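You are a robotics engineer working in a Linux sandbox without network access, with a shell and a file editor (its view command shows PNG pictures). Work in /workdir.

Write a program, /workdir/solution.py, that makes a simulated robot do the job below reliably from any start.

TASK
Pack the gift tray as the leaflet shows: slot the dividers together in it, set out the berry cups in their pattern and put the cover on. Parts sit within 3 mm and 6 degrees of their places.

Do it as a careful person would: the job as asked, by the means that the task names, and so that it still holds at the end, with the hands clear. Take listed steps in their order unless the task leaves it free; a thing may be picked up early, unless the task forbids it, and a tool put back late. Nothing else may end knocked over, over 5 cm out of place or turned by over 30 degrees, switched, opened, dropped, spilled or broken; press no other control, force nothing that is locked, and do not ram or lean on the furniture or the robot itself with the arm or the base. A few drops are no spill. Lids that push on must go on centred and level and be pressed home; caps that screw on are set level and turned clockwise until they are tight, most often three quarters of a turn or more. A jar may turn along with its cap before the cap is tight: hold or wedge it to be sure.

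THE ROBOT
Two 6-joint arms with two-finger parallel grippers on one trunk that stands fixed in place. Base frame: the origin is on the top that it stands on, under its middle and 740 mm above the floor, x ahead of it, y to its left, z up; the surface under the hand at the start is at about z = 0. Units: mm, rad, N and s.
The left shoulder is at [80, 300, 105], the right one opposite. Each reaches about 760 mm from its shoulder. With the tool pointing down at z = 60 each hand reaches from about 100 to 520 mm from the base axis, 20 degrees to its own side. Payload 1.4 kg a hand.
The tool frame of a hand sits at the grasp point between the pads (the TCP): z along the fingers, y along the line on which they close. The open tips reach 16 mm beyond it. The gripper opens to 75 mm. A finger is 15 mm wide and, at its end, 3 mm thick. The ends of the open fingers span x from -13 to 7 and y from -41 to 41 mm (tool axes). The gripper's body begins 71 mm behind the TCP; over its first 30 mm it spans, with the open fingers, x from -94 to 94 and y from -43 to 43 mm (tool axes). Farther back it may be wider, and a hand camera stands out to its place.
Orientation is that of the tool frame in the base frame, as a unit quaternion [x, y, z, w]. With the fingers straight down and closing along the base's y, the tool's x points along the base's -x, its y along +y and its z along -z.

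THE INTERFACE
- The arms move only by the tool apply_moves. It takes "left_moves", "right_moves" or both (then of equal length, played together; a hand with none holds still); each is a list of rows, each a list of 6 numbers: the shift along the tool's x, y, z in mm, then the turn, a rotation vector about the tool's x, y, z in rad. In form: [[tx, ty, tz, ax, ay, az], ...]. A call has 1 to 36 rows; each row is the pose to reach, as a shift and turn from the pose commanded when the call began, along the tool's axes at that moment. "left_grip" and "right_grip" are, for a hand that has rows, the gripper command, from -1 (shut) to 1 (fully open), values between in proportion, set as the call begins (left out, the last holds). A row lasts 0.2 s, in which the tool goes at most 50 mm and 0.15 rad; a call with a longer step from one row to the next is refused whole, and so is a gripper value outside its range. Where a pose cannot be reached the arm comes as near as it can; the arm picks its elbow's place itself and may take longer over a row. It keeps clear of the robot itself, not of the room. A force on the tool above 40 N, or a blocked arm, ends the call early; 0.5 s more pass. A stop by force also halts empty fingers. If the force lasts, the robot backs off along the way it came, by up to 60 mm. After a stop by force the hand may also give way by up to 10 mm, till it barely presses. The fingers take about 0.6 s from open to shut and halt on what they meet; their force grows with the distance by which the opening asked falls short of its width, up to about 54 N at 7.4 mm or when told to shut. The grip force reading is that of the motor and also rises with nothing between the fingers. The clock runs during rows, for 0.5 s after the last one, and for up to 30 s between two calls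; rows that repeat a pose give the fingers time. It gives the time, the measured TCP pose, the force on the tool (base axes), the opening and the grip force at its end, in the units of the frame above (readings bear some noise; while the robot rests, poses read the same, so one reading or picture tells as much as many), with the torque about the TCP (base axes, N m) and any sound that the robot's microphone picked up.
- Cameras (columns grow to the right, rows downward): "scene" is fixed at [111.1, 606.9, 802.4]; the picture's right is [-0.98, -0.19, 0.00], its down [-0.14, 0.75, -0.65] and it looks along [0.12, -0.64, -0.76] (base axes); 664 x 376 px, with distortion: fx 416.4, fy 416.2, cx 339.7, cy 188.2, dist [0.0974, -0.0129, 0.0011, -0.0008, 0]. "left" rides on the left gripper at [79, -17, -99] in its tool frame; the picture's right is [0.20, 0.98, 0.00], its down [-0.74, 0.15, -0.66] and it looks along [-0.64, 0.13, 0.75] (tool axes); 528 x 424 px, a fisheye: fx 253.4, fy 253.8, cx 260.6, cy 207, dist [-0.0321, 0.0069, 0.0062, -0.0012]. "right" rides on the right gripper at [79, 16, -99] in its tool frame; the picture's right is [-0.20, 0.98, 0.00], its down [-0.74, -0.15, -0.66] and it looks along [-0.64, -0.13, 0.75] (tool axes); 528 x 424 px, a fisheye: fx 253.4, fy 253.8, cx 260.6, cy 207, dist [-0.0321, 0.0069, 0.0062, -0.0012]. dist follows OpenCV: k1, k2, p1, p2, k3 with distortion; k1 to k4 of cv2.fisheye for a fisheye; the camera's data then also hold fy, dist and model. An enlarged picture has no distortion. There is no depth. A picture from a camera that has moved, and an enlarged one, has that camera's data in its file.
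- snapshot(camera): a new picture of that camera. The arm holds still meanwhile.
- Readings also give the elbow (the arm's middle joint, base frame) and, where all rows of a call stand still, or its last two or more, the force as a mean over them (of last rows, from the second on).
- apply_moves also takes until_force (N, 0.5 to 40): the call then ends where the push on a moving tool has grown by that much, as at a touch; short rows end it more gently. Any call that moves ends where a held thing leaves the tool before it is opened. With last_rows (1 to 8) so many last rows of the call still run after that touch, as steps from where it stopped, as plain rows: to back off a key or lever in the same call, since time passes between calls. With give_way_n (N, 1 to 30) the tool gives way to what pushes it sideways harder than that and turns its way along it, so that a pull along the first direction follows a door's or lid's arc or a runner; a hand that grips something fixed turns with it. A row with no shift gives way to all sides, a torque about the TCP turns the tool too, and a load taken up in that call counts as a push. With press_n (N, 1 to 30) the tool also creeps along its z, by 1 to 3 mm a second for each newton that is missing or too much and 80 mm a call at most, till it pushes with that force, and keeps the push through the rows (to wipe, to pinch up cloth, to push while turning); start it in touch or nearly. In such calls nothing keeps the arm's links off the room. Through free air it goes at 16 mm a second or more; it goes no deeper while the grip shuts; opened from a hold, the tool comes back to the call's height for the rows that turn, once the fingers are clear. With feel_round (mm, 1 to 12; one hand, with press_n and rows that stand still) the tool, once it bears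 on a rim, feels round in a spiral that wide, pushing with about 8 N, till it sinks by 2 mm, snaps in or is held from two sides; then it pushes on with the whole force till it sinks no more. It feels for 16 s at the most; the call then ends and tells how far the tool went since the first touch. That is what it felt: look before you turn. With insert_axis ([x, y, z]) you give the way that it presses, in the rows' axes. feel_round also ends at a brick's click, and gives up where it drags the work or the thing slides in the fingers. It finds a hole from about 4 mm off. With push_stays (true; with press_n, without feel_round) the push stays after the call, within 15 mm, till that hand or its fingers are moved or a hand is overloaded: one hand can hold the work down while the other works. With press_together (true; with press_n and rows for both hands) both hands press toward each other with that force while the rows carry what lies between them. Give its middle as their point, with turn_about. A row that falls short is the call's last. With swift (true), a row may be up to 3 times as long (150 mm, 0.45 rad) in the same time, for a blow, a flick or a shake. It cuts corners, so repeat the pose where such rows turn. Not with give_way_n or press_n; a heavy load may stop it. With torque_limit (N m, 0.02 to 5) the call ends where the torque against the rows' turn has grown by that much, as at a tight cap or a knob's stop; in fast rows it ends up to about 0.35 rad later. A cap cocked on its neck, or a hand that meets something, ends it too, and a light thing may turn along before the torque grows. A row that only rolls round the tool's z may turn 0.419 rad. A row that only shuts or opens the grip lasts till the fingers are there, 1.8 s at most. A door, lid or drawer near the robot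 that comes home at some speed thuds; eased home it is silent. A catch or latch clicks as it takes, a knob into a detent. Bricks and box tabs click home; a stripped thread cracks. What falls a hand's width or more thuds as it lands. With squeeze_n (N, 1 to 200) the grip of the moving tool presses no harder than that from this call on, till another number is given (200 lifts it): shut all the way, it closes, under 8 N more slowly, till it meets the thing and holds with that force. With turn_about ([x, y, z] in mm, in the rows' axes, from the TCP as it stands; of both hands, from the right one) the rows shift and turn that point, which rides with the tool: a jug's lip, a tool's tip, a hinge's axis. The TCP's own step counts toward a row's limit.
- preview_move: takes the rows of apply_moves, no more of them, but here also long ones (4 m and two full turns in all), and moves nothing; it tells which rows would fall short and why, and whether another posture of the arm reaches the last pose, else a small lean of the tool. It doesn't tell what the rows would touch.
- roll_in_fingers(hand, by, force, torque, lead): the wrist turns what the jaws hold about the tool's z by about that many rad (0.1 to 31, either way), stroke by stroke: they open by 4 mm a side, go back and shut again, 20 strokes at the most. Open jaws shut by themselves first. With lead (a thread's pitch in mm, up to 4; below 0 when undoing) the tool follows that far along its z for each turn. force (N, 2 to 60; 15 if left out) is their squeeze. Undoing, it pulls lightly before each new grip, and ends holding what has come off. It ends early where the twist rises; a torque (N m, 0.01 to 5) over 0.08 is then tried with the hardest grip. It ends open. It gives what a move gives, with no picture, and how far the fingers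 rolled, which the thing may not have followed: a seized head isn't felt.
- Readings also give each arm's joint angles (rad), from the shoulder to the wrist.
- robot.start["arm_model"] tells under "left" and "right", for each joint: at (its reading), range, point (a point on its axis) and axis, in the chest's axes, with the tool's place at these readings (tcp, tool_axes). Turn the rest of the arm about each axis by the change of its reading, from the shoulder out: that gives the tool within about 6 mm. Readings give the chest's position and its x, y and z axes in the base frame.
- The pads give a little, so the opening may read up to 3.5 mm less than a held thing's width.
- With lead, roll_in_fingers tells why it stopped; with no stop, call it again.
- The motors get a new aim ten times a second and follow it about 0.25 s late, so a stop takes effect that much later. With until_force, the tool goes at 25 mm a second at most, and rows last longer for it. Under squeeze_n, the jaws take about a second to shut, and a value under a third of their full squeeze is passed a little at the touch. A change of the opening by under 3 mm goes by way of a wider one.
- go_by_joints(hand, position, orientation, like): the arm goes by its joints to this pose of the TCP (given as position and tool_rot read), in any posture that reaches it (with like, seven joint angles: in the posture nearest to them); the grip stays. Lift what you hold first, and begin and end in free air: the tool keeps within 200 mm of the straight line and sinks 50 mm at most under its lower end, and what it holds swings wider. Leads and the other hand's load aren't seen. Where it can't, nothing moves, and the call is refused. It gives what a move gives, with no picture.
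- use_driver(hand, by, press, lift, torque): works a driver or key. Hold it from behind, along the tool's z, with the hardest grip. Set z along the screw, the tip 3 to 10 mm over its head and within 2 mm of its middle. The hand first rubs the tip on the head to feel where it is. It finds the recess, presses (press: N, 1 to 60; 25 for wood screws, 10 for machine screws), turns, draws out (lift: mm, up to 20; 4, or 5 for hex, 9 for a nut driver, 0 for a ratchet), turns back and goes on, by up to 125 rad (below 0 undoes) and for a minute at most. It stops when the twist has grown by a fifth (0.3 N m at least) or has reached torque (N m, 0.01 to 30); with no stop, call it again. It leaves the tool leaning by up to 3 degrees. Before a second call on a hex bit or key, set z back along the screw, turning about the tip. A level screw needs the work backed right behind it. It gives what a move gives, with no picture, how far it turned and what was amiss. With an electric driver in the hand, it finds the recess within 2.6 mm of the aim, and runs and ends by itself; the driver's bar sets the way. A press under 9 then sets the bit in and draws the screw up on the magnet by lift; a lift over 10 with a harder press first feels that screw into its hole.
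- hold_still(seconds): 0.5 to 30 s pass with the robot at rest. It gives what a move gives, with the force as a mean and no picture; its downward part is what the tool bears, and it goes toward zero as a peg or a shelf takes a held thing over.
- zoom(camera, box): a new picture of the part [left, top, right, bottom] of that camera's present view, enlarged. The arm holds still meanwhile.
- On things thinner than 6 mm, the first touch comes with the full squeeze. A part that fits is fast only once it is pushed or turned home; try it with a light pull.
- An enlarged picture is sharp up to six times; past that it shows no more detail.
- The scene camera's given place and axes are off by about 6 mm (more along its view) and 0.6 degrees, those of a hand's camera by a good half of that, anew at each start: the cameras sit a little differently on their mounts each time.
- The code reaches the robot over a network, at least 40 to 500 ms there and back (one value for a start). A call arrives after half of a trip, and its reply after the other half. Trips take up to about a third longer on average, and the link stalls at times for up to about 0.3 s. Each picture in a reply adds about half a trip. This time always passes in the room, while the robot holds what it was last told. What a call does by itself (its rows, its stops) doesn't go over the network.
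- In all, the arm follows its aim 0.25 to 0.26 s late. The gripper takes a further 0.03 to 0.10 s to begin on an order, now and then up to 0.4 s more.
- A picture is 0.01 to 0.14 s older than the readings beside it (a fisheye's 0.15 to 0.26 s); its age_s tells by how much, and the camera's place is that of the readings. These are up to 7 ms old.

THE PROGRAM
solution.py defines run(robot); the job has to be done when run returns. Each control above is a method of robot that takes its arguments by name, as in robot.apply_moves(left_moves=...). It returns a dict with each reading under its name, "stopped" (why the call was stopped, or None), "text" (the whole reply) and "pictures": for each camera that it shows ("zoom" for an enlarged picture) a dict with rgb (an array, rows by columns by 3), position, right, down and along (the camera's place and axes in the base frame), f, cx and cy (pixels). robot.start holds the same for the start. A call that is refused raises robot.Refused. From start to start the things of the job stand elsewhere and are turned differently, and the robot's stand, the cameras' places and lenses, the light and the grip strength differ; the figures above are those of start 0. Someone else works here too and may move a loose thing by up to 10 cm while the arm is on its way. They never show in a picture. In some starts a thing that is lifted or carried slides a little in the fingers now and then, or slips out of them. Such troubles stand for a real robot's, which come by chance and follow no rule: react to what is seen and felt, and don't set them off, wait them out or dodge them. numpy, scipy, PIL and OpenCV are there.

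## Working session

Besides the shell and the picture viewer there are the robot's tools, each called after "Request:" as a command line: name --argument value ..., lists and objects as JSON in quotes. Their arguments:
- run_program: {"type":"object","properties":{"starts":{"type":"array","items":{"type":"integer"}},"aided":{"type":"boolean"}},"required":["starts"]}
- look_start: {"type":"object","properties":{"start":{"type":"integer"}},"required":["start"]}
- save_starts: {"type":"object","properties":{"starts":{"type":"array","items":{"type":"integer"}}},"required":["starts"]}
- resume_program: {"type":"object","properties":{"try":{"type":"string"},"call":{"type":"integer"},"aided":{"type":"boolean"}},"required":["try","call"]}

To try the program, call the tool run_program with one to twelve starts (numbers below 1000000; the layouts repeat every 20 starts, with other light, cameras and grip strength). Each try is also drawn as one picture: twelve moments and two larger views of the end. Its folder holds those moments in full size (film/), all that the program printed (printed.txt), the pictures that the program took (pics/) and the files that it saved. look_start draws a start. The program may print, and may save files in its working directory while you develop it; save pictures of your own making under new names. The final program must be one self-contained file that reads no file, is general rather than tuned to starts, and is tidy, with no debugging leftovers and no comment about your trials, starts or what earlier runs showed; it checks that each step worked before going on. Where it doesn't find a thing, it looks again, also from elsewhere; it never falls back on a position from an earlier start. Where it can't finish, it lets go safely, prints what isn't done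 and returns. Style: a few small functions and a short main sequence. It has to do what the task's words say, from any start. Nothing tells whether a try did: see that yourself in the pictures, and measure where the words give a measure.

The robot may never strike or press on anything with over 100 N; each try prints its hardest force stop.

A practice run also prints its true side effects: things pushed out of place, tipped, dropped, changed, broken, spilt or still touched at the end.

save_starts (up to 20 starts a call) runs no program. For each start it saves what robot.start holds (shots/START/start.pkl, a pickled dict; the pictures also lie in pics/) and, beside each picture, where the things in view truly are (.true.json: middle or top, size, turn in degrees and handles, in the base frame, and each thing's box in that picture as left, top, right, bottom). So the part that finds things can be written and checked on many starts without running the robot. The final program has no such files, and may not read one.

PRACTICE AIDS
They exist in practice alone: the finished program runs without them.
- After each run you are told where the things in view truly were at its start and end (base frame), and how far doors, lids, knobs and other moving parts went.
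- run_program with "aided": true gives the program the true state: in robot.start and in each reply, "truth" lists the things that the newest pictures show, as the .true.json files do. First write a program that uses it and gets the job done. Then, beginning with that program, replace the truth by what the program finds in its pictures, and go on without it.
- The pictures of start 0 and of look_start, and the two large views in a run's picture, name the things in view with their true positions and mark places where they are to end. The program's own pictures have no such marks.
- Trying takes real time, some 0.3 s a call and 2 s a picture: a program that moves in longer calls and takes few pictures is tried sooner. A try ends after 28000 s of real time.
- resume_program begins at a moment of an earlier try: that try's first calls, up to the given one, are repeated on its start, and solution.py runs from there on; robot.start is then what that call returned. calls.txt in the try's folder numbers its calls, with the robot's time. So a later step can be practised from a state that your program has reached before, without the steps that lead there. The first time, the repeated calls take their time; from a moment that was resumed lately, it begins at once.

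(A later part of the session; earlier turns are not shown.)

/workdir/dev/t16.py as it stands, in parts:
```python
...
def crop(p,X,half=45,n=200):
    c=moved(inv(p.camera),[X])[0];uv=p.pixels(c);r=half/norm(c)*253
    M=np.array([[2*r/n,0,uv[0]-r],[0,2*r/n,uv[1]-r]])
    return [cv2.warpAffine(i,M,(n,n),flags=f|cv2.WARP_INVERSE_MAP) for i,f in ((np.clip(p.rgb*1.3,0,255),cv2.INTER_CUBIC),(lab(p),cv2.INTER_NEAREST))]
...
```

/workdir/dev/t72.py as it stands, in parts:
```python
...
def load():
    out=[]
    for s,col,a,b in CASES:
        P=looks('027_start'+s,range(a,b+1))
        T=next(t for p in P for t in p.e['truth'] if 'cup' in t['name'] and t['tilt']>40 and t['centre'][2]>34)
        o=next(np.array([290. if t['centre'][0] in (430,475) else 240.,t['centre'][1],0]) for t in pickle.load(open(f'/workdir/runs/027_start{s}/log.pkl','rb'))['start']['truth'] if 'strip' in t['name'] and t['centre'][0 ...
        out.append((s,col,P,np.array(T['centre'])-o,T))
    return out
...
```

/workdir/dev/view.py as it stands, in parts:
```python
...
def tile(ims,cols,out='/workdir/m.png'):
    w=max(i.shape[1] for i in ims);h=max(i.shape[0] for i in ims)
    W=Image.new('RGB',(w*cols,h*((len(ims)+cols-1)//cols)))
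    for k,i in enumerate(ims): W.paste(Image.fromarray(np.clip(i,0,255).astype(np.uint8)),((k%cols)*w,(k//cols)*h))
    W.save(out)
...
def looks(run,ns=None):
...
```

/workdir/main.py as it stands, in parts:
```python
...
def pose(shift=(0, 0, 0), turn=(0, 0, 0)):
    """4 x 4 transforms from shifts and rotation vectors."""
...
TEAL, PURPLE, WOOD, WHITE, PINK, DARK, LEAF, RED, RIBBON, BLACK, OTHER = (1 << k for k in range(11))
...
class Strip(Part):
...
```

```bash
cd /workdir; sed -n 200,572p src/f_steps.py
```

```text
    between = pose(middle * (1, 1, 0) + list(itertools.product((-30, 30), (-70, 0, 70), (70, 100))))
    for arm, yaw in zip(bench.arms, (0, 180)):
        poses = pairs(between, turns("z", range(yaw - 40, yaw + 41, 20)) @ about("x", 45))
        poses = inv(bench.tray.place) @ poses[room_at(bench, strip, poses) > 15]
        goals = Goals(poses, onward_costs(bench, strip, poses[:, None] @ strip.TURNS, spots, [arm.partner]), 20)
        yield Move(bench, strip, goals, strip.BY_EDGES, [arm], spots)
    yield Move(bench, strip, varied(spots, [raised(about("x", 35) @ strip.FLIP, 1)]), strip.BY_FOOT)


def righting(bench, cup, spots):
    """Moves for a cup on its side: stand it up, if need be leaning a little, as it rights itself; or lay it where that is easier."""
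    tilts = np.array([0, -10, 10, -20, 20])
    upright = varied(spots, [raised(about("y", tilt), 16 * abs(np.sin(np.radians(tilt)))) for tilt in tilts], tilts ** 2 / 40)
    yield Move(bench, cup, upright)
    lying = spots.poses[:, None] @ cup.LYING
    lying = varied(Goals(lying[:, 0], onward_costs(bench, cup, lying, upright)), turns("z", (0, 180)))
    yield Move(bench, cup, lying)
    yield Move(bench, cup, lying, cup.NARROW)


def dislodging(bench, cup):
    """The move for a cup that lies in a cell. The fingers go down along the cell's sides and roll it to the middle."""
    middle = moved(inv(bench.tray.place) @ cup.place, [(0, 0, 22)])[0]
    cell = moved(bench.tray.place, [(*np.round(middle[:2] / PITCH) * PITCH, FLOOR_Z)])[0]
    cup.place = pose(cell, (0, 0, np.arctan2(cup.place[1, 2], cup.place[0, 2]))) @ on_side(90)
    return Move(bench, cup, aside(bench, cup), cup.IN_CELL)


def aside(bench, part, shun=(0, 0, 1000)):
    """Goals that only get a part out of the way, as it stands or lies."""
    spots = varied(resting_places(bench, part, part.place[:3, 3], shun), some_turns(part), 150)
    return spots if lean(part.place) < 40 else varied(spots, part.LYING)


def best_shove(bench, arm, cup):
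    """The first and last pose in which the shut hand best pushes a cup away from its shoulder."""
    x, y, _ = moved(cup.place, [(0, 0, 12)])[0]
    ways, blocks = np.c_[COMPASS[::2], np.zeros(24)], bench.obstacles(cup)
    ways = ways[np.min([room_at(bench, cup, pose(far * ways) @ cup.place) for far in (25, 50)], 0) > 2]
    hands = pairs(pairs(turns("z", range(0, 360, 30)), turns("y", (15, 25, 35))), DOWN @ turns("z", range(0, 360, 45)) @ pose((0, 0, -16)))
    tools = pose(np.multiply.outer((-36, -5, 25), ways) + (x, y, ground(x, y) + 15))[:, :, None] @ hands
    costs = np.repeat(-norm(50 * ways + (x, y, 0) - arm.shoulder(), axis=1), len(hands))
    for poses, avoid in zip(tools.reshape(3, -1, 4, 4), (blocks + cup.blocks(), blocks, blocks)):
        costs += reach_costs(bench, arm, cup, poses, 1, avoid)
    if np.isinf(costs).all():
        raise Failed(f"no hand can reach the {cup.name}")
    return tools.reshape(3, -1, 4, 4)[::2, costs.argmin()]


def next_move(bench, part, goal):
    """The move to make next; stray cups in the tray come first."""
    for other in bench.parts:
        if isinstance(other, Cup) and not other.packed and bench.tray.holds(other):
            if lodged(other.place):
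                return dislodging(bench, other)
            if other is not part:
                return Move(bench, other, aside(bench, other))
    moves = []
    for move in choices(bench, part, goal):
        moves.append(move)
        if min(move.cost for move in moves) < 45 * len(moves):
            break
    return min(moves, key=lambda move: move.cost)


# ---------------------------------------------------------------- picking and placing

def check_grip(arm):
    """Fails if the opening shows that the part is not in the hand."""
    part = arm.load
    part.place = arm.tool @ part.in_hand
    if not arm.hold.least < arm.width < arm.hold.most:
        part.lost, part.in_hand, arm.load = True, None, None
        arm.grip(arm.hold.loose)
        raise Failed(f"the {part.name} is not in the hand")


def watch(bench, arm):
    """Checks that the part is still in the hand, and by a picture how it sits there."""
    check_grip(arm)
    arm.load.measure_in_hand(bench.look(arm), arm.tool, arm.hold.slip)


def sway(bench, arm):
    """The shift by which the held part is rocked, which is done only in the tray."""
    return arm.hold.sway * arm.load.place[:3, 0] * bench.tray.covers(arm.load.place)


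def lift(bench, arm, height):
    """Lifts the held part. If the tray hangs on it, both are set down again."""
    start, rocking, inside = arm.tool, sway(bench, arm), arm.load.place[2, 3] < RIM_Z - 5
    arm.glide(pose(height * arm.way_out(start)) @ start, 4 if rocking.any() else 10, rocking)
    watch(bench, arm)
    if rocking.any() and inside and bench.tray.lost:
        arm.glide(raised(start, -10), 4, rocking)
        arm.load.lost = True
        let_go(arm)
        raise Failed("the tray comes along")


def approach(bench, arm, part, grasp, give=0, wary=False):
    """Brings the hand down to a pose in a part's frame while looking at it."""
    above = arm.backed(part.place @ grasp, max(125 - (part.place @ grasp)[2, 3], 45))
    bench.travel(arm, arm.solve(above[None])[0][0])
    for height, within in ((32, 4), (17, 1.5)):
        check_around(bench, arm, part, wary)
        if bench.room(arm, arm.solve((part.place @ grasp)[None])[0], bench.obstacles(part, give)) < -1.5:
            raise Failed(f"something is in the way of the {part.name}")
        arm.settle(arm.backed(part.place @ grasp, height + give), within)
    if not arm.settle(arm.backed(part.place @ grasp, give), 1.2, part.LEVER):
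        part.failed_grips.append(part.place @ grasp)
        arm.glide(arm.backed(arm.tool, 50))
        raise Failed(f"the hand does not get to the {part.name}")
    if give:
        arm.glide(arm.backed(arm.tool, -give))


def shove(bench, cup):
    """Pushes a cup that can't be gripped where it is."""
    arm = bench.nearest_arm(cup.place[:3, 3])
    start, end = best_shove(bench, arm, cup)
    bench.use(arm)
    arm.grip(1)
    approach(bench, arm, cup, inv(cup.place) @ start)
    arm.glide(end @ inv(start) @ arm.tool, 3)
    arm.glide(arm.backed(arm.tool, cup.HOVER))
    cup.lost, cup.failed_grips = True, []


def pick(bench, move, wary):
    """Grips a part and lifts it. If the other hand holds it, that one lets go."""
    arm, part = move.arm, move.part
    if np.isinf(move.cost):
        part.lost = not arm.partner.load
        raise Failed(f"no hand can reach the {part.name}")
    part.place = part.place @ move.turn
    bench.use(arm)
    arm.grip(move.grip.wide)
    approach(bench, arm, part, move.grasp, move.grip.give, wary)
    arm.grip(0, move.grip.squeeze)
    if not move.grip.least < arm.width < move.grip.most:
        part.failed_grips.append(arm.tool)
        part.lost = not arm.partner.load
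        arm.grip(move.grip.wide)
        arm.glide(arm.backed(arm.tool, 50))
        raise Failed(f"the fingers have missed the {part.name}")
    if arm.partner.load:
        let_go(arm.partner)
    arm.load, arm.hold, part.in_hand, part.failed_grips = part, move.grip, move.in_hand, []
    part.in_hand[[0, 2], 3] = (inv(arm.tool) @ part.place)[[0, 2], 3]
    bench.use(arm)
    lift(bench, arm, part.HOVER)


def carry(bench, arm, goals):
    """Carries the held part to above the handiest goal, and returns that."""
    part = arm.load
    costs = goal_costs(bench, arm, part, goals, arm.hold, inv(part.in_hand))
    if np.isinf(costs).all():
        raise Failed(f"the {part.name} can't be set down as it is held")
    goal = goals.poses[costs.argmin()]
    bench.use(arm)
    bench.travel(arm, arm.solve(raised(bench.tray.place @ goal @ inv(part.in_hand), part.HOVER)[None])[0][0])
    check_grip(arm)
    return goal


def hand_over(bench, move):
    """Has the other hand take over. Returns the move that this hand has to finish."""
    move.arm.settle(bench.tray.place @ carry(bench, move.arm, move.goals) @ inv(move.part.in_hand), 3)
    watch(bench, move.arm)
    onward = Move(bench, move.part, move.onward, arms=[move.arm.partner])
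    pick(bench, onward, False)
    return onward


def align(bench, arm, goal, within):
    """Brings the held part to a pose in the tray's frame, by eye. Tells whether it is near."""
    part = arm.load
    for _ in range(4):
        arm.settle(bench.tray.place @ goal @ inv(part.in_hand), 0.75 * within, part.LEVER)
        watch(bench, arm)
        miss = arm.off_by(bench.tray.place @ goal @ inv(part.in_hand), part.LEVER)
        if miss < within or bench.tray.lost:
            break
    return miss < 3 * within and not bench.tray.lost


def thread(bench, arm, goal):
    """Lowers a divider's ends past the rim. Tells whether they are in. If an end catches, it starts anew, a little away from that end."""
    part = arm.load
    for _ in range(4):
        arm.glide(bench.tray.place @ raised(goal, 26) @ inv(part.in_hand), 2.5)
        arm.glide(bench.tray.place @ raised(goal, 19) @ inv(part.in_hand), 2, sway(bench, arm))
        watch(bench, arm)
        if part.place[2, 3] < goal[2, 3] + 22.5 and abs(part.place[2, 0]) < 0.025:
            return True
        goal = goal @ pose((-0.6 * np.sign(part.place[2, 0]), 0, 0))
        if not align(bench, arm, raised(goal, part.STAGES[-1][0]), part.STAGES[-1][1]):
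            break
    return False


def lower(bench, arm, goal):
    """Lowers the held part to a pose in the tray's frame. Tells whether it has got there."""
    part = arm.load
    if not all(align(bench, arm, raised(goal, height), within) for height, within in part.STAGES):
        return False
    if sway(bench, arm).any() and not thread(bench, arm, goal):
        return False
    seat = bench.tray.place @ goal @ inv(part.in_hand)
    for depth in (1, 5, 14):
        if not arm.glide(raised(seat, -depth), 2.5, sway(bench, arm)) or arm.tool[2, 3] < seat[2, 3] + 1 + depth / 2:
            break
    if depth > 1:
        arm.glide(arm.tool)
    check_grip(arm)
    return part.miss(bench.tray.place @ goal) < 2.5


def let_go(arm):
    part = arm.load
    arm.grip(arm.hold.loose)
    arm.load = part.in_hand = None
    arm.glide(arm.backed(arm.tool, part.HOVER))


def put(bench, arm, goals):
    """Sets the held part down at the handiest goal, lets go and looks where it has come to rest."""
    part = arm.load
    for _ in range(4):
        goal = carry(bench, arm, goals)
        if lower(bench, arm, goal):
            break
        lift(bench, arm, max(goal[2, 3] + part.HOVER - part.place[2, 3], 5))
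        search(bench)
    else:
        raise Failed(f"the {part.name} does not go home")
    let_go(arm)
    part.place = bench.tray.place @ goal
    part.lost = lean(goal) > 5 or not part.measure(bench.look(arm))


def free_hands(bench):
    """Sets down whatever a hand still holds, at a resting place or else right below."""
    for arm in bench.arms:
        try:
            if arm.load:
                put(bench, arm, aside(bench, arm.load))
        except Failed:
            if arm.load:
                arm.load.lost = True
                arm.glide(raised(arm.tool, FLOOR_Z - arm.load.balls(arm.load.place)[:, 2].min()), 5)
                let_go(arm)


def handiest(bench, name, goal, begun):
    """The part of this name that is at the goal already, or else the one begun with, or the loose one that is easiest to bring there."""
    parts = [part for part in bench.parts if part.name == name]
    there = [part for part in parts if norm((bench.tray.place @ goal - part.place)[:3, 3]) < 20]
    loose = (part for part in parts if not part.packed)
    return there[0] if there else begun or min(loose, key=lambda part: Move(bench, part, Goals(goal @ part.TURNS)).cost)


def fit_in(bench, name, goal):
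    """Brings a part of this name to a place in the tray."""
    part, wary = None, True
    for attempt in range(14):
        search(bench)
        part = handiest(bench, name, goal, part)
        part.packed = part.miss(bench.tray.place @ goal) < 1
        if part.packed:
            return
        move = next_move(bench, part, Goals(goal @ part.TURNS))
        try:
            if attempt % 3 == 2 and isinstance(part, Cup) and (part.failed_grips or np.isinf(move.cost)):
                shove(bench, part)
                continue
            pick(bench, move, wary)
            if move.onward:
                move = hand_over(bench, move)
            put(bench, move.arm, move.goals)
        except Failed:
            wary = False
            free_hands(bench)
            if isinstance(part, Cover) and part.lost and abs(part.place - bench.tray.place)[:2, 3].max() < 200:
                uncover(bench, part)
            if np.isinf(move.cost):
                part = None
    raise Failed(f"the {name} is not in its place")


def uncover(bench, cover):
    """Sets aside a cover that may have fallen on the cups, and sees to them again."""
    search(bench)
    fit_in(bench, cover.name, aside(bench, cover).poses[0])
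    cover.packed = False
    pack(bench, LEAFLET_STEPS["berry cups"])


def inspect(bench, jobs):
    """Looks at the tray from two sides. Tells whether each of these parts is at its place."""
    names, spot = [name for name, _ in jobs], bench.tray.place[:3, 3]
    pictures = look_over(bench, [(bench.nearest_arm(spot), spot)] * 2, 0.1)
    for part in bench.parts:
        if part.packed and part.name in names:
            part.lost = not any([part.measure(picture) for picture in pictures])
            part.packed = not part.lost and min(part.miss(bench.tray.place @ goal) for name, goal in jobs if name == part.name) < 1.1
    return sum(part.packed for part in bench.parts if part.name in names) == len(jobs)


def pack(bench, jobs):
    """Does one step of the leaflet, till all of it is seen to be right."""
    for _ in range(4):
        for name, goal in jobs:
            fit_in(bench, name, goal)
        if inspect(bench, jobs):
            return
    raise Failed(f"a {jobs[-1][0]} does not stay in its place")


# ---------------------------------------------------------------- the job

def places(name, cells, yaw=0):
    """Goals in the tray's frame, from positions counted in cells."""
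    return [(name, pose((x * PITCH, y * PITCH, FLOOR_Z)) @ about("z", yaw)) for x, y in cells]


LEAFLET_STEPS = {
    "gold dividers": places("gold divider", [(0.5, 0), (-0.5, 0)], 90),
    "white dividers": places("white divider", [(0, 0.5), (0, -0.5)]),
    "berry cups": (places("dark cup", [(0, 0)]) + places("white cup", [(0, 1), (1, 0), (-1, 0), (0, -1)])
                   + places("pink cup", [(1, 1), (-1, 1), (1, -1), (-1, -1)])),
    "cover": places("cover", [(0, 0)])}


def find_board(robot):
    """The board's pose in the base frame. If the first pictures don't show it, the hands turn to look from elsewhere."""
    pictures, arms = list(robot.start["pictures"].values()), [Arm(robot, side, np.eye(4)) for side in SIDES]
    for turn in (0.3, 0.6, -0.3, None):
        board = find_tray([Picture(data) for data in pictures])
        if board is not None:
            return board
        if turn is not None:
            for arm, other, sign in zip(arms, arms[::-1], (1, -1)):
                arm.partner = other
                arm.follow([np.array([sign * turn, *FOLDED])])
            pictures = [robot.snapshot(camera=camera)["pictures"][camera] for camera in ("scene", *SIDES)]
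    raise Failed("the tray was not found")


def set_up(robot):
    """Finds the board, corrects the arms and finds the parts."""
    strips = [Strip("gold divider", GOLD, at) for at in HOLDERS[:2]] + [Strip("white divider", WHITE, at) for at in HOLDERS[2:]]
    cups = [Cup("dark cup", DARK)] + [Cup(name, colour) for name, colour in [("white cup", WHITE), ("pink cup", PINK)] * 4]
    bench = Bench(robot, inv(find_board(robot)), [*strips, Cover(), *cups])
    find_lost(bench, survey(bench, 0.0))
    return bench


def run(robot):
    bench, to_do = None, dict(LEAFLET_STEPS)
    try:
        bench = set_up(robot)
        for step, jobs in LEAFLET_STEPS.items():
            pack(bench, jobs)
            del to_do[step]
    except (Failed, robot.Refused) as trouble:
        print(f"Not done: {', '.join(to_do)} ({trouble}).")
    if bench:
        free_hands(bench)
        for arm in bench.arms:
            bench.use(arm)
```

```bash
cd /workdir; cat dev/foot.py dev/x4.py dev/x5.py dev/view.py dev/mk.py dev/lg.sh dev/score.py dev/ed.py
```

```text
# ================= development logging
import pickle as _pickle, time as _time, traceback as _tb
np.set_printoptions(linewidth=200, precision=2, suppress=True)
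LOG = []; _lines = open('log.txt', 'w'); _state = dict(n=0, t=0, t0=_time.time())
def say(*a):
    print('[%3d %5.0f %4.0f]' % (_state['n'], _state['t'], _time.time() - _state['t0']), *a, file=_lines, flush=True)
def v6(T): return vector6(T) * [1, 1, 1, 57.296, 57.296, 57.296]
class Spy:
    def __init__(s, r): s._r = r; s.start = r.start; s.Refused = r.Refused; s.truth = None
    def __getattr__(s, name):
        def call(**kw):
            _state['n'] += 1
            t0 = _time.time(); r = getattr(s._r, name)(**kw); _state['in ' + name] = _state.get('in ' + name, 0) + _time.time() - t0
            _state['t'] = r.get('time_s', _state['t'])
            if r.get('truth'): s.truth = r['truth']
            LOG.append(dict(kind='call', n=_state['n'], name=name, kw=kw, r={k: v for k, v in r.items() if k not in ('pictures', 'text')}))
            odd = [l for l in r['text'].split('\n') if 'reach' in l or 'sound' in l or 'heard' in l]
            if r['stopped'] or odd: say('!!', name, r['stopped'], odd)
            return r
        return call
_look = Arm.look
def _logged_look(s, *a, **k):
    before = s.tool; pre = dict(errors=s.errors.copy(), cov=s.cov.astype(np.float32))
    p, place = _look(s, *a, **k); p.n = _state['n']; _state['width'] = s.width
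    LOG.append(dict(kind='look', n=p.n, side=s.side, camera=p.camera, tool=s.tool, lens=s.lens, width=s.width, joints=s.joints, slack=s.slack, share=max(p.shares),
                    stand=s.stand, cast=s.cast.copy(), truth=s.robot.truth, tray=place, **pre))
    say('  look', s.side[0], 'shares %.2f %.2f' % tuple(p.shares), 'jump', gap(s.tool, before) * [1, 1, 1, 57.3, 57.3, 57.3], 'at', s.tool[:3, 3].round(), 'tray', v6(place)[[0, 1, 5]], _true(a[0])[:28] if p.shares[1] else '')
    return p, place
Arm.look = _logged_look
def _wrap(owner, name, after=None, before=None):
    f = getattr(owner, name) if owner else globals()[name]
    def g(*a, **k):
        if before: before(*a, **k)
        try: r = f(*a, **k)
        except Failed as e:
            if not hasattr(e, 'said'): e.said = 1; say('FAILED', e)
            raise
        if after: after(r, *a, **k)
        return r
    setattr(owner, name, g) if owner else globals().__setitem__(name, g)
def _fp(r, picture, shape, guess, frame, cov, reaches):
    _state['share'] = r[1][-1]; _state['shares'] = r[1]
_wrap(None, 'fit_pose', _fp)
_wrap(None, 'measure_cup', lambda r, *a: _state.update(score=r[0]))
def _true(part):
    t = _state['spy'].truth
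    if not t: return ''
    m = moved(part.place, [(0, 0, {Tray: 28.5, Strip: 14, Cup: 25, Cover: 44}[type(part)])])[0] + _state.get('o', 0)
    t = [x for x in t if {Tray: 'gift tray', Strip: 'strip', Cup: 'cup', Cover: 'cover'}[type(part)] in x['name'] and 'board' not in x['name']]
    if not t: return ''
    x = min(t, key=lambda x: norm(x['centre'] - m)); return 'est-true %s tilt %s yaw %s' % (m - x['centre'], x['tilt'], x['yaw'])
def _rec(kind, s, picture, ok):
    LOG.append(dict(kind=kind, n=getattr(picture, 'n', 0), name=s.name, place=s.place, in_hand=s.in_hand, ok=ok))
def _m(r, s, picture, *a):
    _rec('measure', s, picture, r)
    if not isinstance(s, Tray) or not r or norm(s.place[:3, 3] - _state.get('tr', 0)) > 0.7: _state.update(tr=s.place[:3, 3]) if isinstance(s, Tray) else 0; say('  measure', s.name, r, 'share %.2f' % _state['share'], ('score %.2f' % _state['score']) if isinstance(s, Cup) else '', v6(s.place), _true(s))
_wrap(Part, 'measure', _m)
def _h(r, s, picture, tool, slip):
    s.place = tool @ s.in_hand; _rec('hand', s, picture, r)
    say('  inhand', 'share', np.round(_state['shares'], 2), 'w %.1f' % _state['width'], v6(DOWN @ s.in_hand), 'place', v6(s.place), _true(s))
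_wrap(Part, 'measure_in_hand', _h)
_wrap(None, 'pick', before=lambda b, m, w: say('PICK', m.part.name, v6(m.part.place).round(), len(m.goals.poses), 'goals cost %.0f' % m.cost, m.arm.side, '' if m.grip is m.part.GRIP else 'OTHERGRIP', '' if np.allclose(m.grasp @ m.in_hand, np.eye(4), atol=1e-3) else 'ROLLED', 'tilt %.0f' % (180 - lean(m.part.place @ m.turn @ m.grasp))))
_wrap(None, 'put', before=lambda b, a, g: say('PUT', a.load.name, len(g.poses), a.side, 'tilt %.0f' % (180 - lean(a.tool))))
_wrap(None, 'fit_in', after=lambda r, b, n, g: say('DONE', n, g[:2, 3], '%.2f' % min(p.miss(b.tray.place @ g) for p in b.parts if p.name == n)))
_wrap(None, 'inspect', after=lambda r, b, j: say('INSPECT', r))
_wrap(None, 'lower', after=lambda r, b, a, g: r or say('NOT HOME %.1f' % a.load.miss(b.tray.place @ g)))
_wrap(None, 'find_lost', after=lambda r, b, p: say('found', [(q.name[:6], q.place[:2, 3].round().astype(int).tolist(), round(lean(q.place))) if not q.lost else q.name + ' LOST' for q in b.parts[4:]] if any(q.lost for q in b.parts) or _state['n'] < 50 else 'all'))
_run = globals().get('run')
def run(robot):
    try:
        _state['spy'] = Spy(robot)
        for t in robot.start.get('truth', []):
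            if 'strip' in t['name'] and t['centre'][0] > 300 and 'o' not in _state: _state['o'] = np.array([290. if t['centre'][0] in (430, 475) else 240., t['centre'][1], 0])
        globals().get('trial', _run)(_state['spy'])
    except Exception:
        say(_tb.format_exc()); print(_tb.format_exc()[-600:])
    say('END cpu %.0f' % _time.process_time(), {k: round(v) for k, v in _state.items() if k.startswith('in ')})
    _pickle.dump(dict(log=LOG, start={k: v for k, v in robot.start.items() if k != 'pictures'}), open('log.pkl', 'wb'))
def _sf(r, s, pictures, known):
    LOG.append(dict(kind='find', ns=[p.n for p in pictures], n=_state['n'], name=s.name, place=s.place, lost=s.lost, before=_state['before'], others=_state['others']))
    say('FIND', s.name, 'lost' if s.lost else 'ok', 'lean %.0f' % lean(s.place), v6(s.place).round(1), _true(s))
_wrap(Strip, 'find', _sf, lambda s, p, k: _state.update(before=s.place, others=FURNITURE[2:-3] + _state['bench'].others(s)))
_wrap(None, 'find_lost', before=lambda b, p: _state.update(bench=b))
_wrap(None, 'thread', after=lambda r, b, a, g: say('THREAD', r, 'looks', sum(e['kind'] == 'look' and e['n'] > _state['th'] for e in LOG)), before=lambda *a: _state.update(th=_state['n']))
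_wrap(None, 'shove', before=lambda b, c: say('SHOVE', v6(c.place).round()))
_wrap(None, 'uncover', before=lambda *a: say('UNCOVER'))
_wrap(None, 'hand_over', before=lambda *a: say('HANDOVER'))
# experiment (starts >= 1000): let go of some cups and of the cover over the tray
import os as _os
_put0 = put
def trial(robot):
    start = int(_os.getcwd().split('start')[-1]); rng = np.random.RandomState(start); count = [0]; when = set(rng.choice(9, 3, replace=False))
    def put1(bench, arm, goals):
        part = arm.load
        if hasattr(part, 'dropped') or isinstance(part, Strip) or not bench.tray.covers(bench.tray.place @ goals.poses[0]): return _put0(bench, arm, goals)
        part.dropped = True; count[0] += 1
        if isinstance(part, Cup) and count[0] - 1 not in when: return _put0(bench, arm, goals)
        goal = bench.tray.place @ goals.poses[goal_costs(bench, arm, part, goals, arm.hold, inv(part.in_hand)).argmin()]
        d = gap(goal, part.place)
        back = rng.uniform(12, 70) if isinstance(part, Cup) else rng.uniform(10, 150)
        at = pose(-unit(d[:3] * (1, 1, 0)) * back + (0, 0, part.HOVER + rng.uniform(0, 15))) @ goal
        say('DROP', part.name, round(back), v6(at).round())
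        bench.travel(arm, arm.solve((at @ inv(part.in_hand))[None])[0][0])
        arm.grip(50); arm.grip(0, 10)
        check_grip(arm)
    if start >= 1000: globals()['put'] = put1
    _run(robot)

# experiment (starts >= 2000): let go of each divider in mid-air once, mostly just above its holders
_trial4 = trial
def trial(robot):
    start = int(_os.getcwd().split('start')[-1]); rng = np.random.RandomState(start)
    if start < 2000: return _trial4(robot)
    def put1(bench, arm, goals):
        part = arm.load
        if hasattr(part, 'dropped') or not isinstance(part, Strip): return _put0(bench, arm, goals)
        part.dropped = True
        goal = bench.tray.place @ goals.poses[goal_costs(bench, arm, part, goals, arm.hold, inv(part.in_hand)).argmin()]
        u, roll = rng.choice([0, 0, 0, 0.04, 0.1, 0.5, 1.0]), rng.choice([-4, 4, -8, 8])
        d = gap(goal, part.place); at = pose(part.place[:3, 3] * (1, 1, 0) + u * d[:3] * (1, 1, 0) + (*rng.normal(0, 3, 2), rng.uniform(55, 75) if u > 0.05 else rng.uniform(32, 55)), (0, 0, u * d[5])) @ pose(turn=vector6(part.place)[3:]) @ about('x', roll)
        say('DROP', part.name, u, roll, v6(at).round())
        if u > 0.05: bench.travel(arm, arm.solve((at @ inv(part.in_hand))[None], arm.joints)[0][0])
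        else: arm.glide(at @ inv(part.in_hand))
        arm.grip(12)
        arm.hold = Strip.GRIP
        check_grip(arm)
    globals()['put'] = put1
    del LEAFLET_STEPS['berry cups'], LEAFLET_STEPS['cover']
    _run(robot)
import sys,pickle,glob,json,os
sys.path.insert(0,'/workdir')
from main import *
from PIL import Image
np.set_printoptions(linewidth=200,precision=2,suppress=True)
PAL={TEAL:(0,150,150),PURPLE:(130,0,220),WOOD:(200,160,60),WHITE:(255,255,255),PINK:(255,150,200),DARK:(120,50,0),LEAF:(0,220,0),RED:(255,0,0),RIBBON:(255,0,130),BLACK:(0,0,0),OTHER:(100,100,255)}
def lab(p):
    o=np.zeros(p.labels.shape+(3,),np.uint8)
    for k,c in PAL.items(): o[p.labels==k]=c
    o[p.hidden>0]=o[p.hidden>0]//3+40;return o
def tile(ims,cols,out='/workdir/m.png'):
    w=max(i.shape[1] for i in ims);h=max(i.shape[0] for i in ims)
    W=Image.new('RGB',(w*cols,h*((len(ims)+cols-1)//cols)))
    for k,i in enumerate(ims): W.paste(Image.fromarray(np.clip(i,0,255).astype(np.uint8)),((k%cols)*w,(k//cols)*h))
    W.save(out)
def over(im,p,shape,seen,z=1,off=(0,0),reach=2):
    P,n,i,o=shape.outline(p,seen)
    if not len(P): return im
    uv=p.pixels(moved(seen,P));d=p.edges(uv,n,i,o,reach,shape.by_light)
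    for u,e in zip(uv,d): cv2.circle(im,tuple(np.round((u-off+.5)*z-.5).astype(int)),0 if z<2 else 1,(255,0,0) if np.isnan(e) else (0,255,0) if abs(e)<1.2 else (255,255,0),-1)
    return im
def big(p,z=1): return np.ascontiguousarray(cv2.resize(np.clip(p.rgb,0,255).astype(np.uint8),None,fx=z,fy=z,interpolation=cv2.INTER_CUBIC))
def rawpic(f):
    p=json.load(open(f[:-4]+'.json'));p['rgb']=np.array(Image.open(f).convert('RGB'));return p
def looks(run,ns=None):
    run=run if '/' in run else '/workdir/runs/'+run
    out=[]
    L=pickle.load(open(run+'/log.pkl','rb'))['log'];F=sorted((f for f in glob.glob(run+'/pics/*.png') if '/000_' not in f),key=lambda f:int(os.path.basename(f).split('_')[0]))
    N=[e['n'] for e in L if e['kind']=='call' and e['name'] in ('snapshot','zoom')];F=dict(zip(N,F[len(F)-len(N):]))
    for e in L:
        if e['kind']=='look' and (ns is None or e['n'] in ns):
            p=Picture(rawpic(F[e['n']]),e['cast'].copy());hide_gripper(p,e['lens'],e['width'])
            p.camera=e['camera'];p.e=e;p.n=e['n'];p.share=e['share'];out.append(p)
    return out
def mosaic(P,z=0,xr=(500,-400),yr=(900,-800),res=2):
    x,y=np.meshgrid(np.arange(xr[0],xr[1],-res),np.arange(yr[0],yr[1],-res),indexing='ij');X=np.stack([x,y,x*0+z],-1);S=0;W=1e-12
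    for p in P:
        uv=p.pixels(moved(inv(p.camera),X.reshape(-1,3))).reshape(*x.shape,2).astype(np.float32)
        w=(p.labels_at(uv)>0)*(200/norm(X-p.camera[:3,3],axis=-1))**10
        S=S+cv2.remap(p.rgb,uv,None,cv2.INTER_LINEAR)*w[...,None];W=W+w[...,None]
    o=np.ascontiguousarray(np.clip(S/W*1.3,0,255).astype(np.uint8))
    for v in range(-800,901,100):
        c=int((yr[0]-v)/res);cv2.line(o,(c,0),(c,8),(255,0,0));cv2.putText(o,str(v),(c-14,20),0,.35,(255,0,0))
        c=int((xr[0]-v)/res);cv2.line(o,(0,c),(8,c),(255,0,0));cv2.putText(o,str(v),(10,c+4),0,.35,(255,0,0))
    return o
def truth(s):
    T={}
    for f in glob.glob(f'/workdir/shots/{s%20}/pics/*.true.json'):
        for t in json.load(open(f))['things']: T[tuple(t['centre'])]=t
    o=np.array(max(c for c in T if 'strip' in T[c]['name']))*(1,1,0)-(185,0,0)
    return o,[dict(t,at=np.array(c)-o) for c,t in T.items()]
def crop(p,X,half=45,n=200,shapes=(),labels=False,gain=1.3):
    c=moved(inv(p.camera),[X])[0];uv=p.pixels(c);r=half/norm(c)*p.focal[0];z=n/(2*r)
    M=np.array([[1/z,0,uv[0]-r],[0,1/z,uv[1]-r]]);w=lambda i,f:cv2.warpAffine(i,M,(n,n),flags=f|cv2.WARP_INVERSE_MAP)
    im=w(np.clip(p.rgb*gain,0,255).astype(np.uint8),cv2.INTER_CUBIC)
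    for sh,T in shapes: over(im,p,sh,inv(p.camera)@T,z,uv-r+.5-.5/z)
    return [im,w(lab(p),cv2.INTER_NEAREST)] if labels else [im]
import glob,sys
src=''.join(open(f).read() for f in sorted(glob.glob('/workdir/src/*.py')))
open('/workdir/main.py','w').write(src)
if len(sys.argv)>1:
    foot='' if sys.argv[1]=='final' else open('/workdir/dev/foot.py').read()+''.join(open('/workdir/dev/'+a).read() for a in sys.argv[1:] if a!='dev')
    open('/workdir/solution.py','w').write(src+foot)
#!/bin/bash
# usage: lg.sh run [grep pattern] [from] [to]
cut -c1-5,17-215 /workdir/runs/$1/log.txt | sed 's/  */ /g; s/\[ /[/g; s/ \]/]/g; s/-0\. /0 /g; s/\. / /g; s/\.\]/]/g; s/est-true/e-t/; s/shares/sh/; s/share/sh/' | grep -E "${2:-.}" | awk -F'[][ ]' -v a=${3:-0} -v b=${4:-99999} '{n=$2+0} n>=a && n<=b'
# final true errors of an aided run
import sys,pickle,numpy as np
for run in sys.argv[1:]:
    L=pickle.load(open('/workdir/runs/'+run+'/log.pkl','rb'))['log'];T=[e for e in L if e['kind']=='look'][-1]['truth']
    if not T: continue
    tr=[t for t in T if t['name']=='gift tray']
    S=np.array([t['centre'] for t in T if 'strip' in t['name'] and t['centre'][2]==31])
    if not tr or len(S)<4: print(run,'incomplete');continue
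    tr=tr[0];c=np.mean([*S[:,:2],tr['centre'][:2]],0);a=np.radians((tr['yaw']+45)%90-45);R=np.array([[np.cos(a),np.sin(a)],[-np.sin(a),np.cos(a)]])
    out={}
    for t in T:
        p=R@(t['centre'][:2]-c)
        if 'cup' in t['name']: out.setdefault('cups',[]).append(round(float(np.linalg.norm(p-np.round(p/57).clip(-1,1)*57)),1))
        if 'cover' in t['name']: out['cover']=(round(float(np.linalg.norm(p)),1),(t['yaw']-tr['yaw']+45)%90-45,t['centre'][2],t['tilt'])
    print(run,'tray',tr['centre'],tr['yaw'],'cups',sorted(out.get('cups',[]))[::-1],'cover',out.get('cover'))
def sub(f,a,b,n=1):
    f='/workdir/'+(f if '/' in f else 'src/'+f);s=open(f).read(); assert s.count(a)>=1,(f,a); open(f,'w').write(s.replace(a,b) if n==0 else s.replace(a,b,n))
def between(f,a,b,new):
    f='/workdir/'+(f if '/' in f else 'src/'+f);s=open(f).read(); i=s.index(a); j=s.index(b,i) if b else len(s); open(f,'w').write(s[:i]+new+s[j:])
```

```bash
cd /workdir; cat dev/t76.py dev/t77.py; ls runs | tail -30; cat dev/vw.py
```

```text
from vw import *
run='028_start1020'
L=pickle.load(open('/workdir/runs/'+run+'/log.pkl','rb'))['log']
ims=[]
for p in looks(run,[182,186,209,230]):
    s=Strip('w',WHITE,(0,0));s.place=p.e['tray']@pose((0,-28.5,17))
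    ims+=crop(p,np.array([0,-28,30.]),100,380,[(s.shapes[0],s.place)],True)
    print(p.e['cast'][:2]/p.e['cast'][2])
tile(ims,4)
from vw import *
run='028_start1020'
P=looks(run,range(0,29));c=np.array([201,-266,37.])
cup=Cup('d',DARK)
spots=cup_spots(P,DARK);print(spots[:5])
spot=min(spots,key=lambda q:norm(q[:2]-c[:2]));G=cup_poses(*spot[:2]);shape=cup.shapes[0]
views=sorted(P,key=lambda p:-shape.match(p,G[0])[1])[:3];print([(p.n,round(shape.match(p,G[0])[1],2)) for p in views])
R=[measure_cup(P,cup,[g]) for g in G]
for k in [0]+list(np.argsort([-r[0]-.1*r[1] for r in R])[:3]): print(k,'%.2f %.2f'%R[k][:2],moved(R[k][2],[(0,0,25)])[0],lean(R[k][2]),[round(shape.match(p,R[k][2])[0],2) for p in views])
ims=[]
for p in views: ims+=crop(p,c,50,260,[(shape,R[0][2])],True)
tile(ims,6)
A=np.array(Image.open('/tmp/a.png'));B=np.array(Image.open('/workdir/m.png'));Image.fromarray(np.vstack([A,B])).save('/workdir/m.png')
026_start108
026_start109
026_start112
026_start116
026_start118
026_start119
027_start1001
027_start1005
027_start1006
027_start1009
027_start1013
027_start1016
027_start1019
027_start1020
027_start128
027_start148
027_start168
027_start188
028_start1001
028_start1005
028_start1006
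028_start1009
028_start1013
028_start1019
028_start1020
028_start2000
028_start2003
028_start2005
028_start2010
028_start2014
# python vw.py run n1 n2 ... : crops around the measured/held part with overlay + labels
from view import *
def part_of(e):
    n=e['name']
    s=Cup(n,dict(d=DARK,w=WHITE,p=PINK)[n[0]]) if 'cup' in n else Strip(n,GOLD if 'gold' in n else WHITE,(0,0)) if 'div' in n else Cover()
    s.place=e['place'];s.shape=s.shapes[0];return s
if __name__=='__main__':
    run=sys.argv[1];ns=[int(a) for a in sys.argv[2:]]
    L=pickle.load(open('/workdir/runs/'+run+'/log.pkl','rb'))['log'];P={p.n:p for p in looks(run,ns)};ims=[]
    for n in ns:
        e=next(e for e in L if e['kind'] in('hand','measure') and e['n']==n and e['name']!='tray');s=part_of(e)
        c=isinstance(s,Cup)
        a=crop(P[n],moved(s.place,[(0,0,25 if c else 20)])[0],50 if c else 110,260,[(s.shape,s.place)],True)
        cv2.putText(a[0],str(n),(3,14),0,.5,(255,255,0));ims+=a
    tile(ims,4 if len(ns)<5 else 6)
```

```bash
cd /workdir; dev/lg.sh 028_start1020 'found|FIND|PICK|PUT|DROP|SHOVE|UNCOVER|HANDOVER|THREAD|DONE|FAILED|NOT HOME|INSPECT|!!|END|measure white d' | head -70
```

```text
[28 found [('cover', [107, 250], 1), ('dark c', [193, -281], 100), ('white ', [130, -147], 0), ('pink c', [20, -166], 0), ('white ', [-152, -50], 0), ('pink c', [-134, -208], 0), ('white ', [87, -389], 
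[28 PICK gold divider [-30 255 12 0 0 90] 2 goals cost 17 left tilt 11
[39 PUT gold divider 2 left tilt 11
[58 THREAD True looks 3
[64 DONE gold divider [28.5 0] 0.12
[64 PICK gold divider [-75 255 12 0 0 90] 2 goals cost 17 left tilt 0
[75 PUT gold divider 2 left tilt 0
[82 THREAD True looks 1
[88 DONE gold divider [-28.5 0] 0.20
[93 INSPECT True
[93 PICK white divider [140 0 12 0 0 90] 2 goals cost 21 right tilt 22
[96 measure white divider True sh 0.71 [140.58 0.17 12.19 0.25 0.14 89.95] e-t [0.64 0.15 0.19] tilt 0 yaw -90.0
[98 measure white divider False sh 0.39 [140.58 0.17 12.19 0.25 0.14 89.95] e-t [0.64 0.15 0.19] tilt 0 yaw -90.0
[98 FAILED something has been moved
[104 FIND white divider ok lean 0 [140.1 0.1 13.9 0.1 0 89.9] e-t [0.07 0.05 1.87] tilt 0 yaw -90.0
[104 found all
[104 PICK white divider [140 0 14 0 0 90] 2 goals cost 21 left tilt 22
[108 measure white divider True sh 0.73 [140.34 0.05 13.88 0.17 -0.02 -89.94] e-t [0.31 0.03 1.88] tilt 0 yaw -90.0
[110 measure white divider True sh 0.73 [140.01 0.05 13.84 0.2 -0.07 -89.99] e-t [-0.03 0.03 1.84] tilt 0 yaw -90.0
[121 PUT white divider 2 left tilt 22
[132 THREAD True looks 1
[136 measure white divider False sh 0.37 [0.31 27.98 17 0 0 0.37] e-t [-0.69 -0.02 0] tilt 0 yaw 0.0
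[142 FIND white divider ok lean 1 [-0.6 28.7 18.5 0.9 -0.3 0.2] e-t [-1.7 0.44 1.45] tilt 0 yaw 0.0
[142 found all
[142 DONE white divider [0 28.5] 0.42
[142 PICK white divider [185 0 12 0 0 90] 2 goals cost 26 right tilt 22
[146 measure white divider True sh 0.67 [185.56 -0.06 12.26 0.34 0.21 89.92] e-t [0.64 -0.08 0.26] tilt 0 yaw -90.0
[148 measure white divider True sh 0.63 [186.92 1.11 12.58 0.26 0.49 89.95] e-t [2.04 1.14 0.58] tilt 0 yaw -90.0
[155 PUT white divider 2 right tilt 22
[178 THREAD True looks 3
[182 measure white divider False sh 0.25 [1.01 -28.25 17 0 0 0.36] e-t [0.01 -0.25 0] tilt 0 yaw -180.0
[188 FIND white divider ok lean 5 [1.6 -30.8 18.7 -5.3 -0.3 0.5] e-t [0.55 -1.54 1.61] tilt 0 yaw -180.0
[188 found all
[188 PICK white divider [2 -31 19 -5 0 1] 2 goals cost 18 right tilt 5
[191 measure white divider True sh 0.54 [1.54 -31.42 18.73 -5.85 -0.43 0.41] e-t [0.43 -2 1.65] tilt 0 yaw -180.0
[193 measure white divider True sh 0.42 [0.93 -30.64 18.68 -5.86 -0.52 0.41] e-t [-0.2 -1.21 1.61] tilt 0 yaw -180.0
[203 FAILED the tray comes along
[209 FIND white divider ok lean 18 [1 -21.8 20.2 17.6 0 0.3] e-t [-0.04 3.99 2.57] tilt 0 yaw -180.0
[209 found all
[209 PICK white divider [1 -22 20 18 0 0] 2 goals cost 18 right tilt 18
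[212 measure white divider True sh 0.65 [1.92 -23.18 19.67 16.44 -0.07 -0.03] e-t [0.91 2.86 2.1] tilt 0 yaw -180.0
[214 measure white divider True sh 0.41 [1.83 -22.68 19.62 16.05 -0.18 -0.2] e-t [0.78 3.45 2.08] tilt 0 yaw -180.0
[219 FAILED the fingers have missed the white divider
[225 FIND white divider ok lean 6 [2.2 -26.5 19.5 6.2 -0.5 0.2] e-t [1.05 0.98 2.41] tilt 2 yaw -180.0
[225 found all
[225 PICK white divider [2 -26 19 6 0 0] 2 goals cost 20 right tilt 23
[228 measure white divider True sh 0.46 [2.39 -26.52 19.43 5.65 -0.46 -0.13] e-t [1.28 1.1 2.36] tilt 2 yaw -180.0
[230 measure white divider False sh 0.20 [2.62 -26.07 19.43 5.65 -0.47 -0.14] e-t [1.51 1.55 2.36] tilt 2 yaw -180.0
[230 FAILED something has been moved
[236 FIND white divider ok lean 1 [1.4 -29.8 19.4 -0.6 -0.3 0.2] e-t [0.35 -0.61 2.37] tilt 2 yaw -180.0
[236 found all
[236 DONE white divider [0 -28.5] 0.69
[240 measure white divider True sh 0.46 [1.24 28.89 18.53 0.66 -0.28 -0.11] e-t [-0.83 0.72 1.53] tilt 0 yaw 0.0
[240 measure white divider True sh 0.80 [1.65 29.95 18.56 2.04 -0.35 0.11] e-t [-0.44 1.45 1.55] tilt 0 yaw 0.0
[240 measure white divider True sh 0.85 [1.27 -28.81 19.46 -0.36 -0.19 0.19] e-t [0.22 0.28 2.46] tilt 2 yaw -180.0
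[240 measure white divider True sh 0.85 [1.45 -30.51 19.54 -1.69 -0.34 0.25] e-t [0.37 -1.1 2.53] tilt 2 yaw -180.0
[240 INSPECT True
[240 PICK dark cup [193 -281 36 -50 90 42] 192 goals cost 90 right tilt 15
[243 FAILED something has been moved
[243 PICK dark cup [187 -281 36 -38 93 10] 192 goals cost 91 right tilt 10
[255 FAILED the fingers have missed the dark cup
[261 found all
[261 SHOVE [201 -272 12 0 0 0]
[279 found all
[279 PICK dark cup [236 -273 24 0 100 0] 192 goals cost 98 right tilt 20
[292 PUT dark cup 192 right tilt 19
[307 found all
[307 PICK dark cup [-30 -205 36 77 76 -64] 840 goals cost 58 right tilt 40
[321 PUT dark cup 840 right tilt 40
[340 found all
```

```bash
cd /workdir/dev; cat > t78.py <<'E'
from vw import *
run='028_start1020'
L=pickle.load(open('/workdir/runs/'+run+'/log.pkl','rb'))['log']
ims=[]
for p in looks(run,[98,104,136,182]):
    s=Strip('w',WHITE,(140,0))
    if p.n>110: s.place=p.e['tray']@pose((0,28.5 if p.n==136 else -28.5,17))
    ims+=crop(p,s.place[:3,3]+(0,0,14),100,380,[(s.shapes[0],s.place)],True)
    print(p.e['cast'][:2]/p.e['cast'][2])
tile(ims,4)
E
python t78.py
```

```text
[ 0.02 -0.03]
[ 0.02 -0.03]
[ 0.01 -0.01]
[ 0.02 -0.03]
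```

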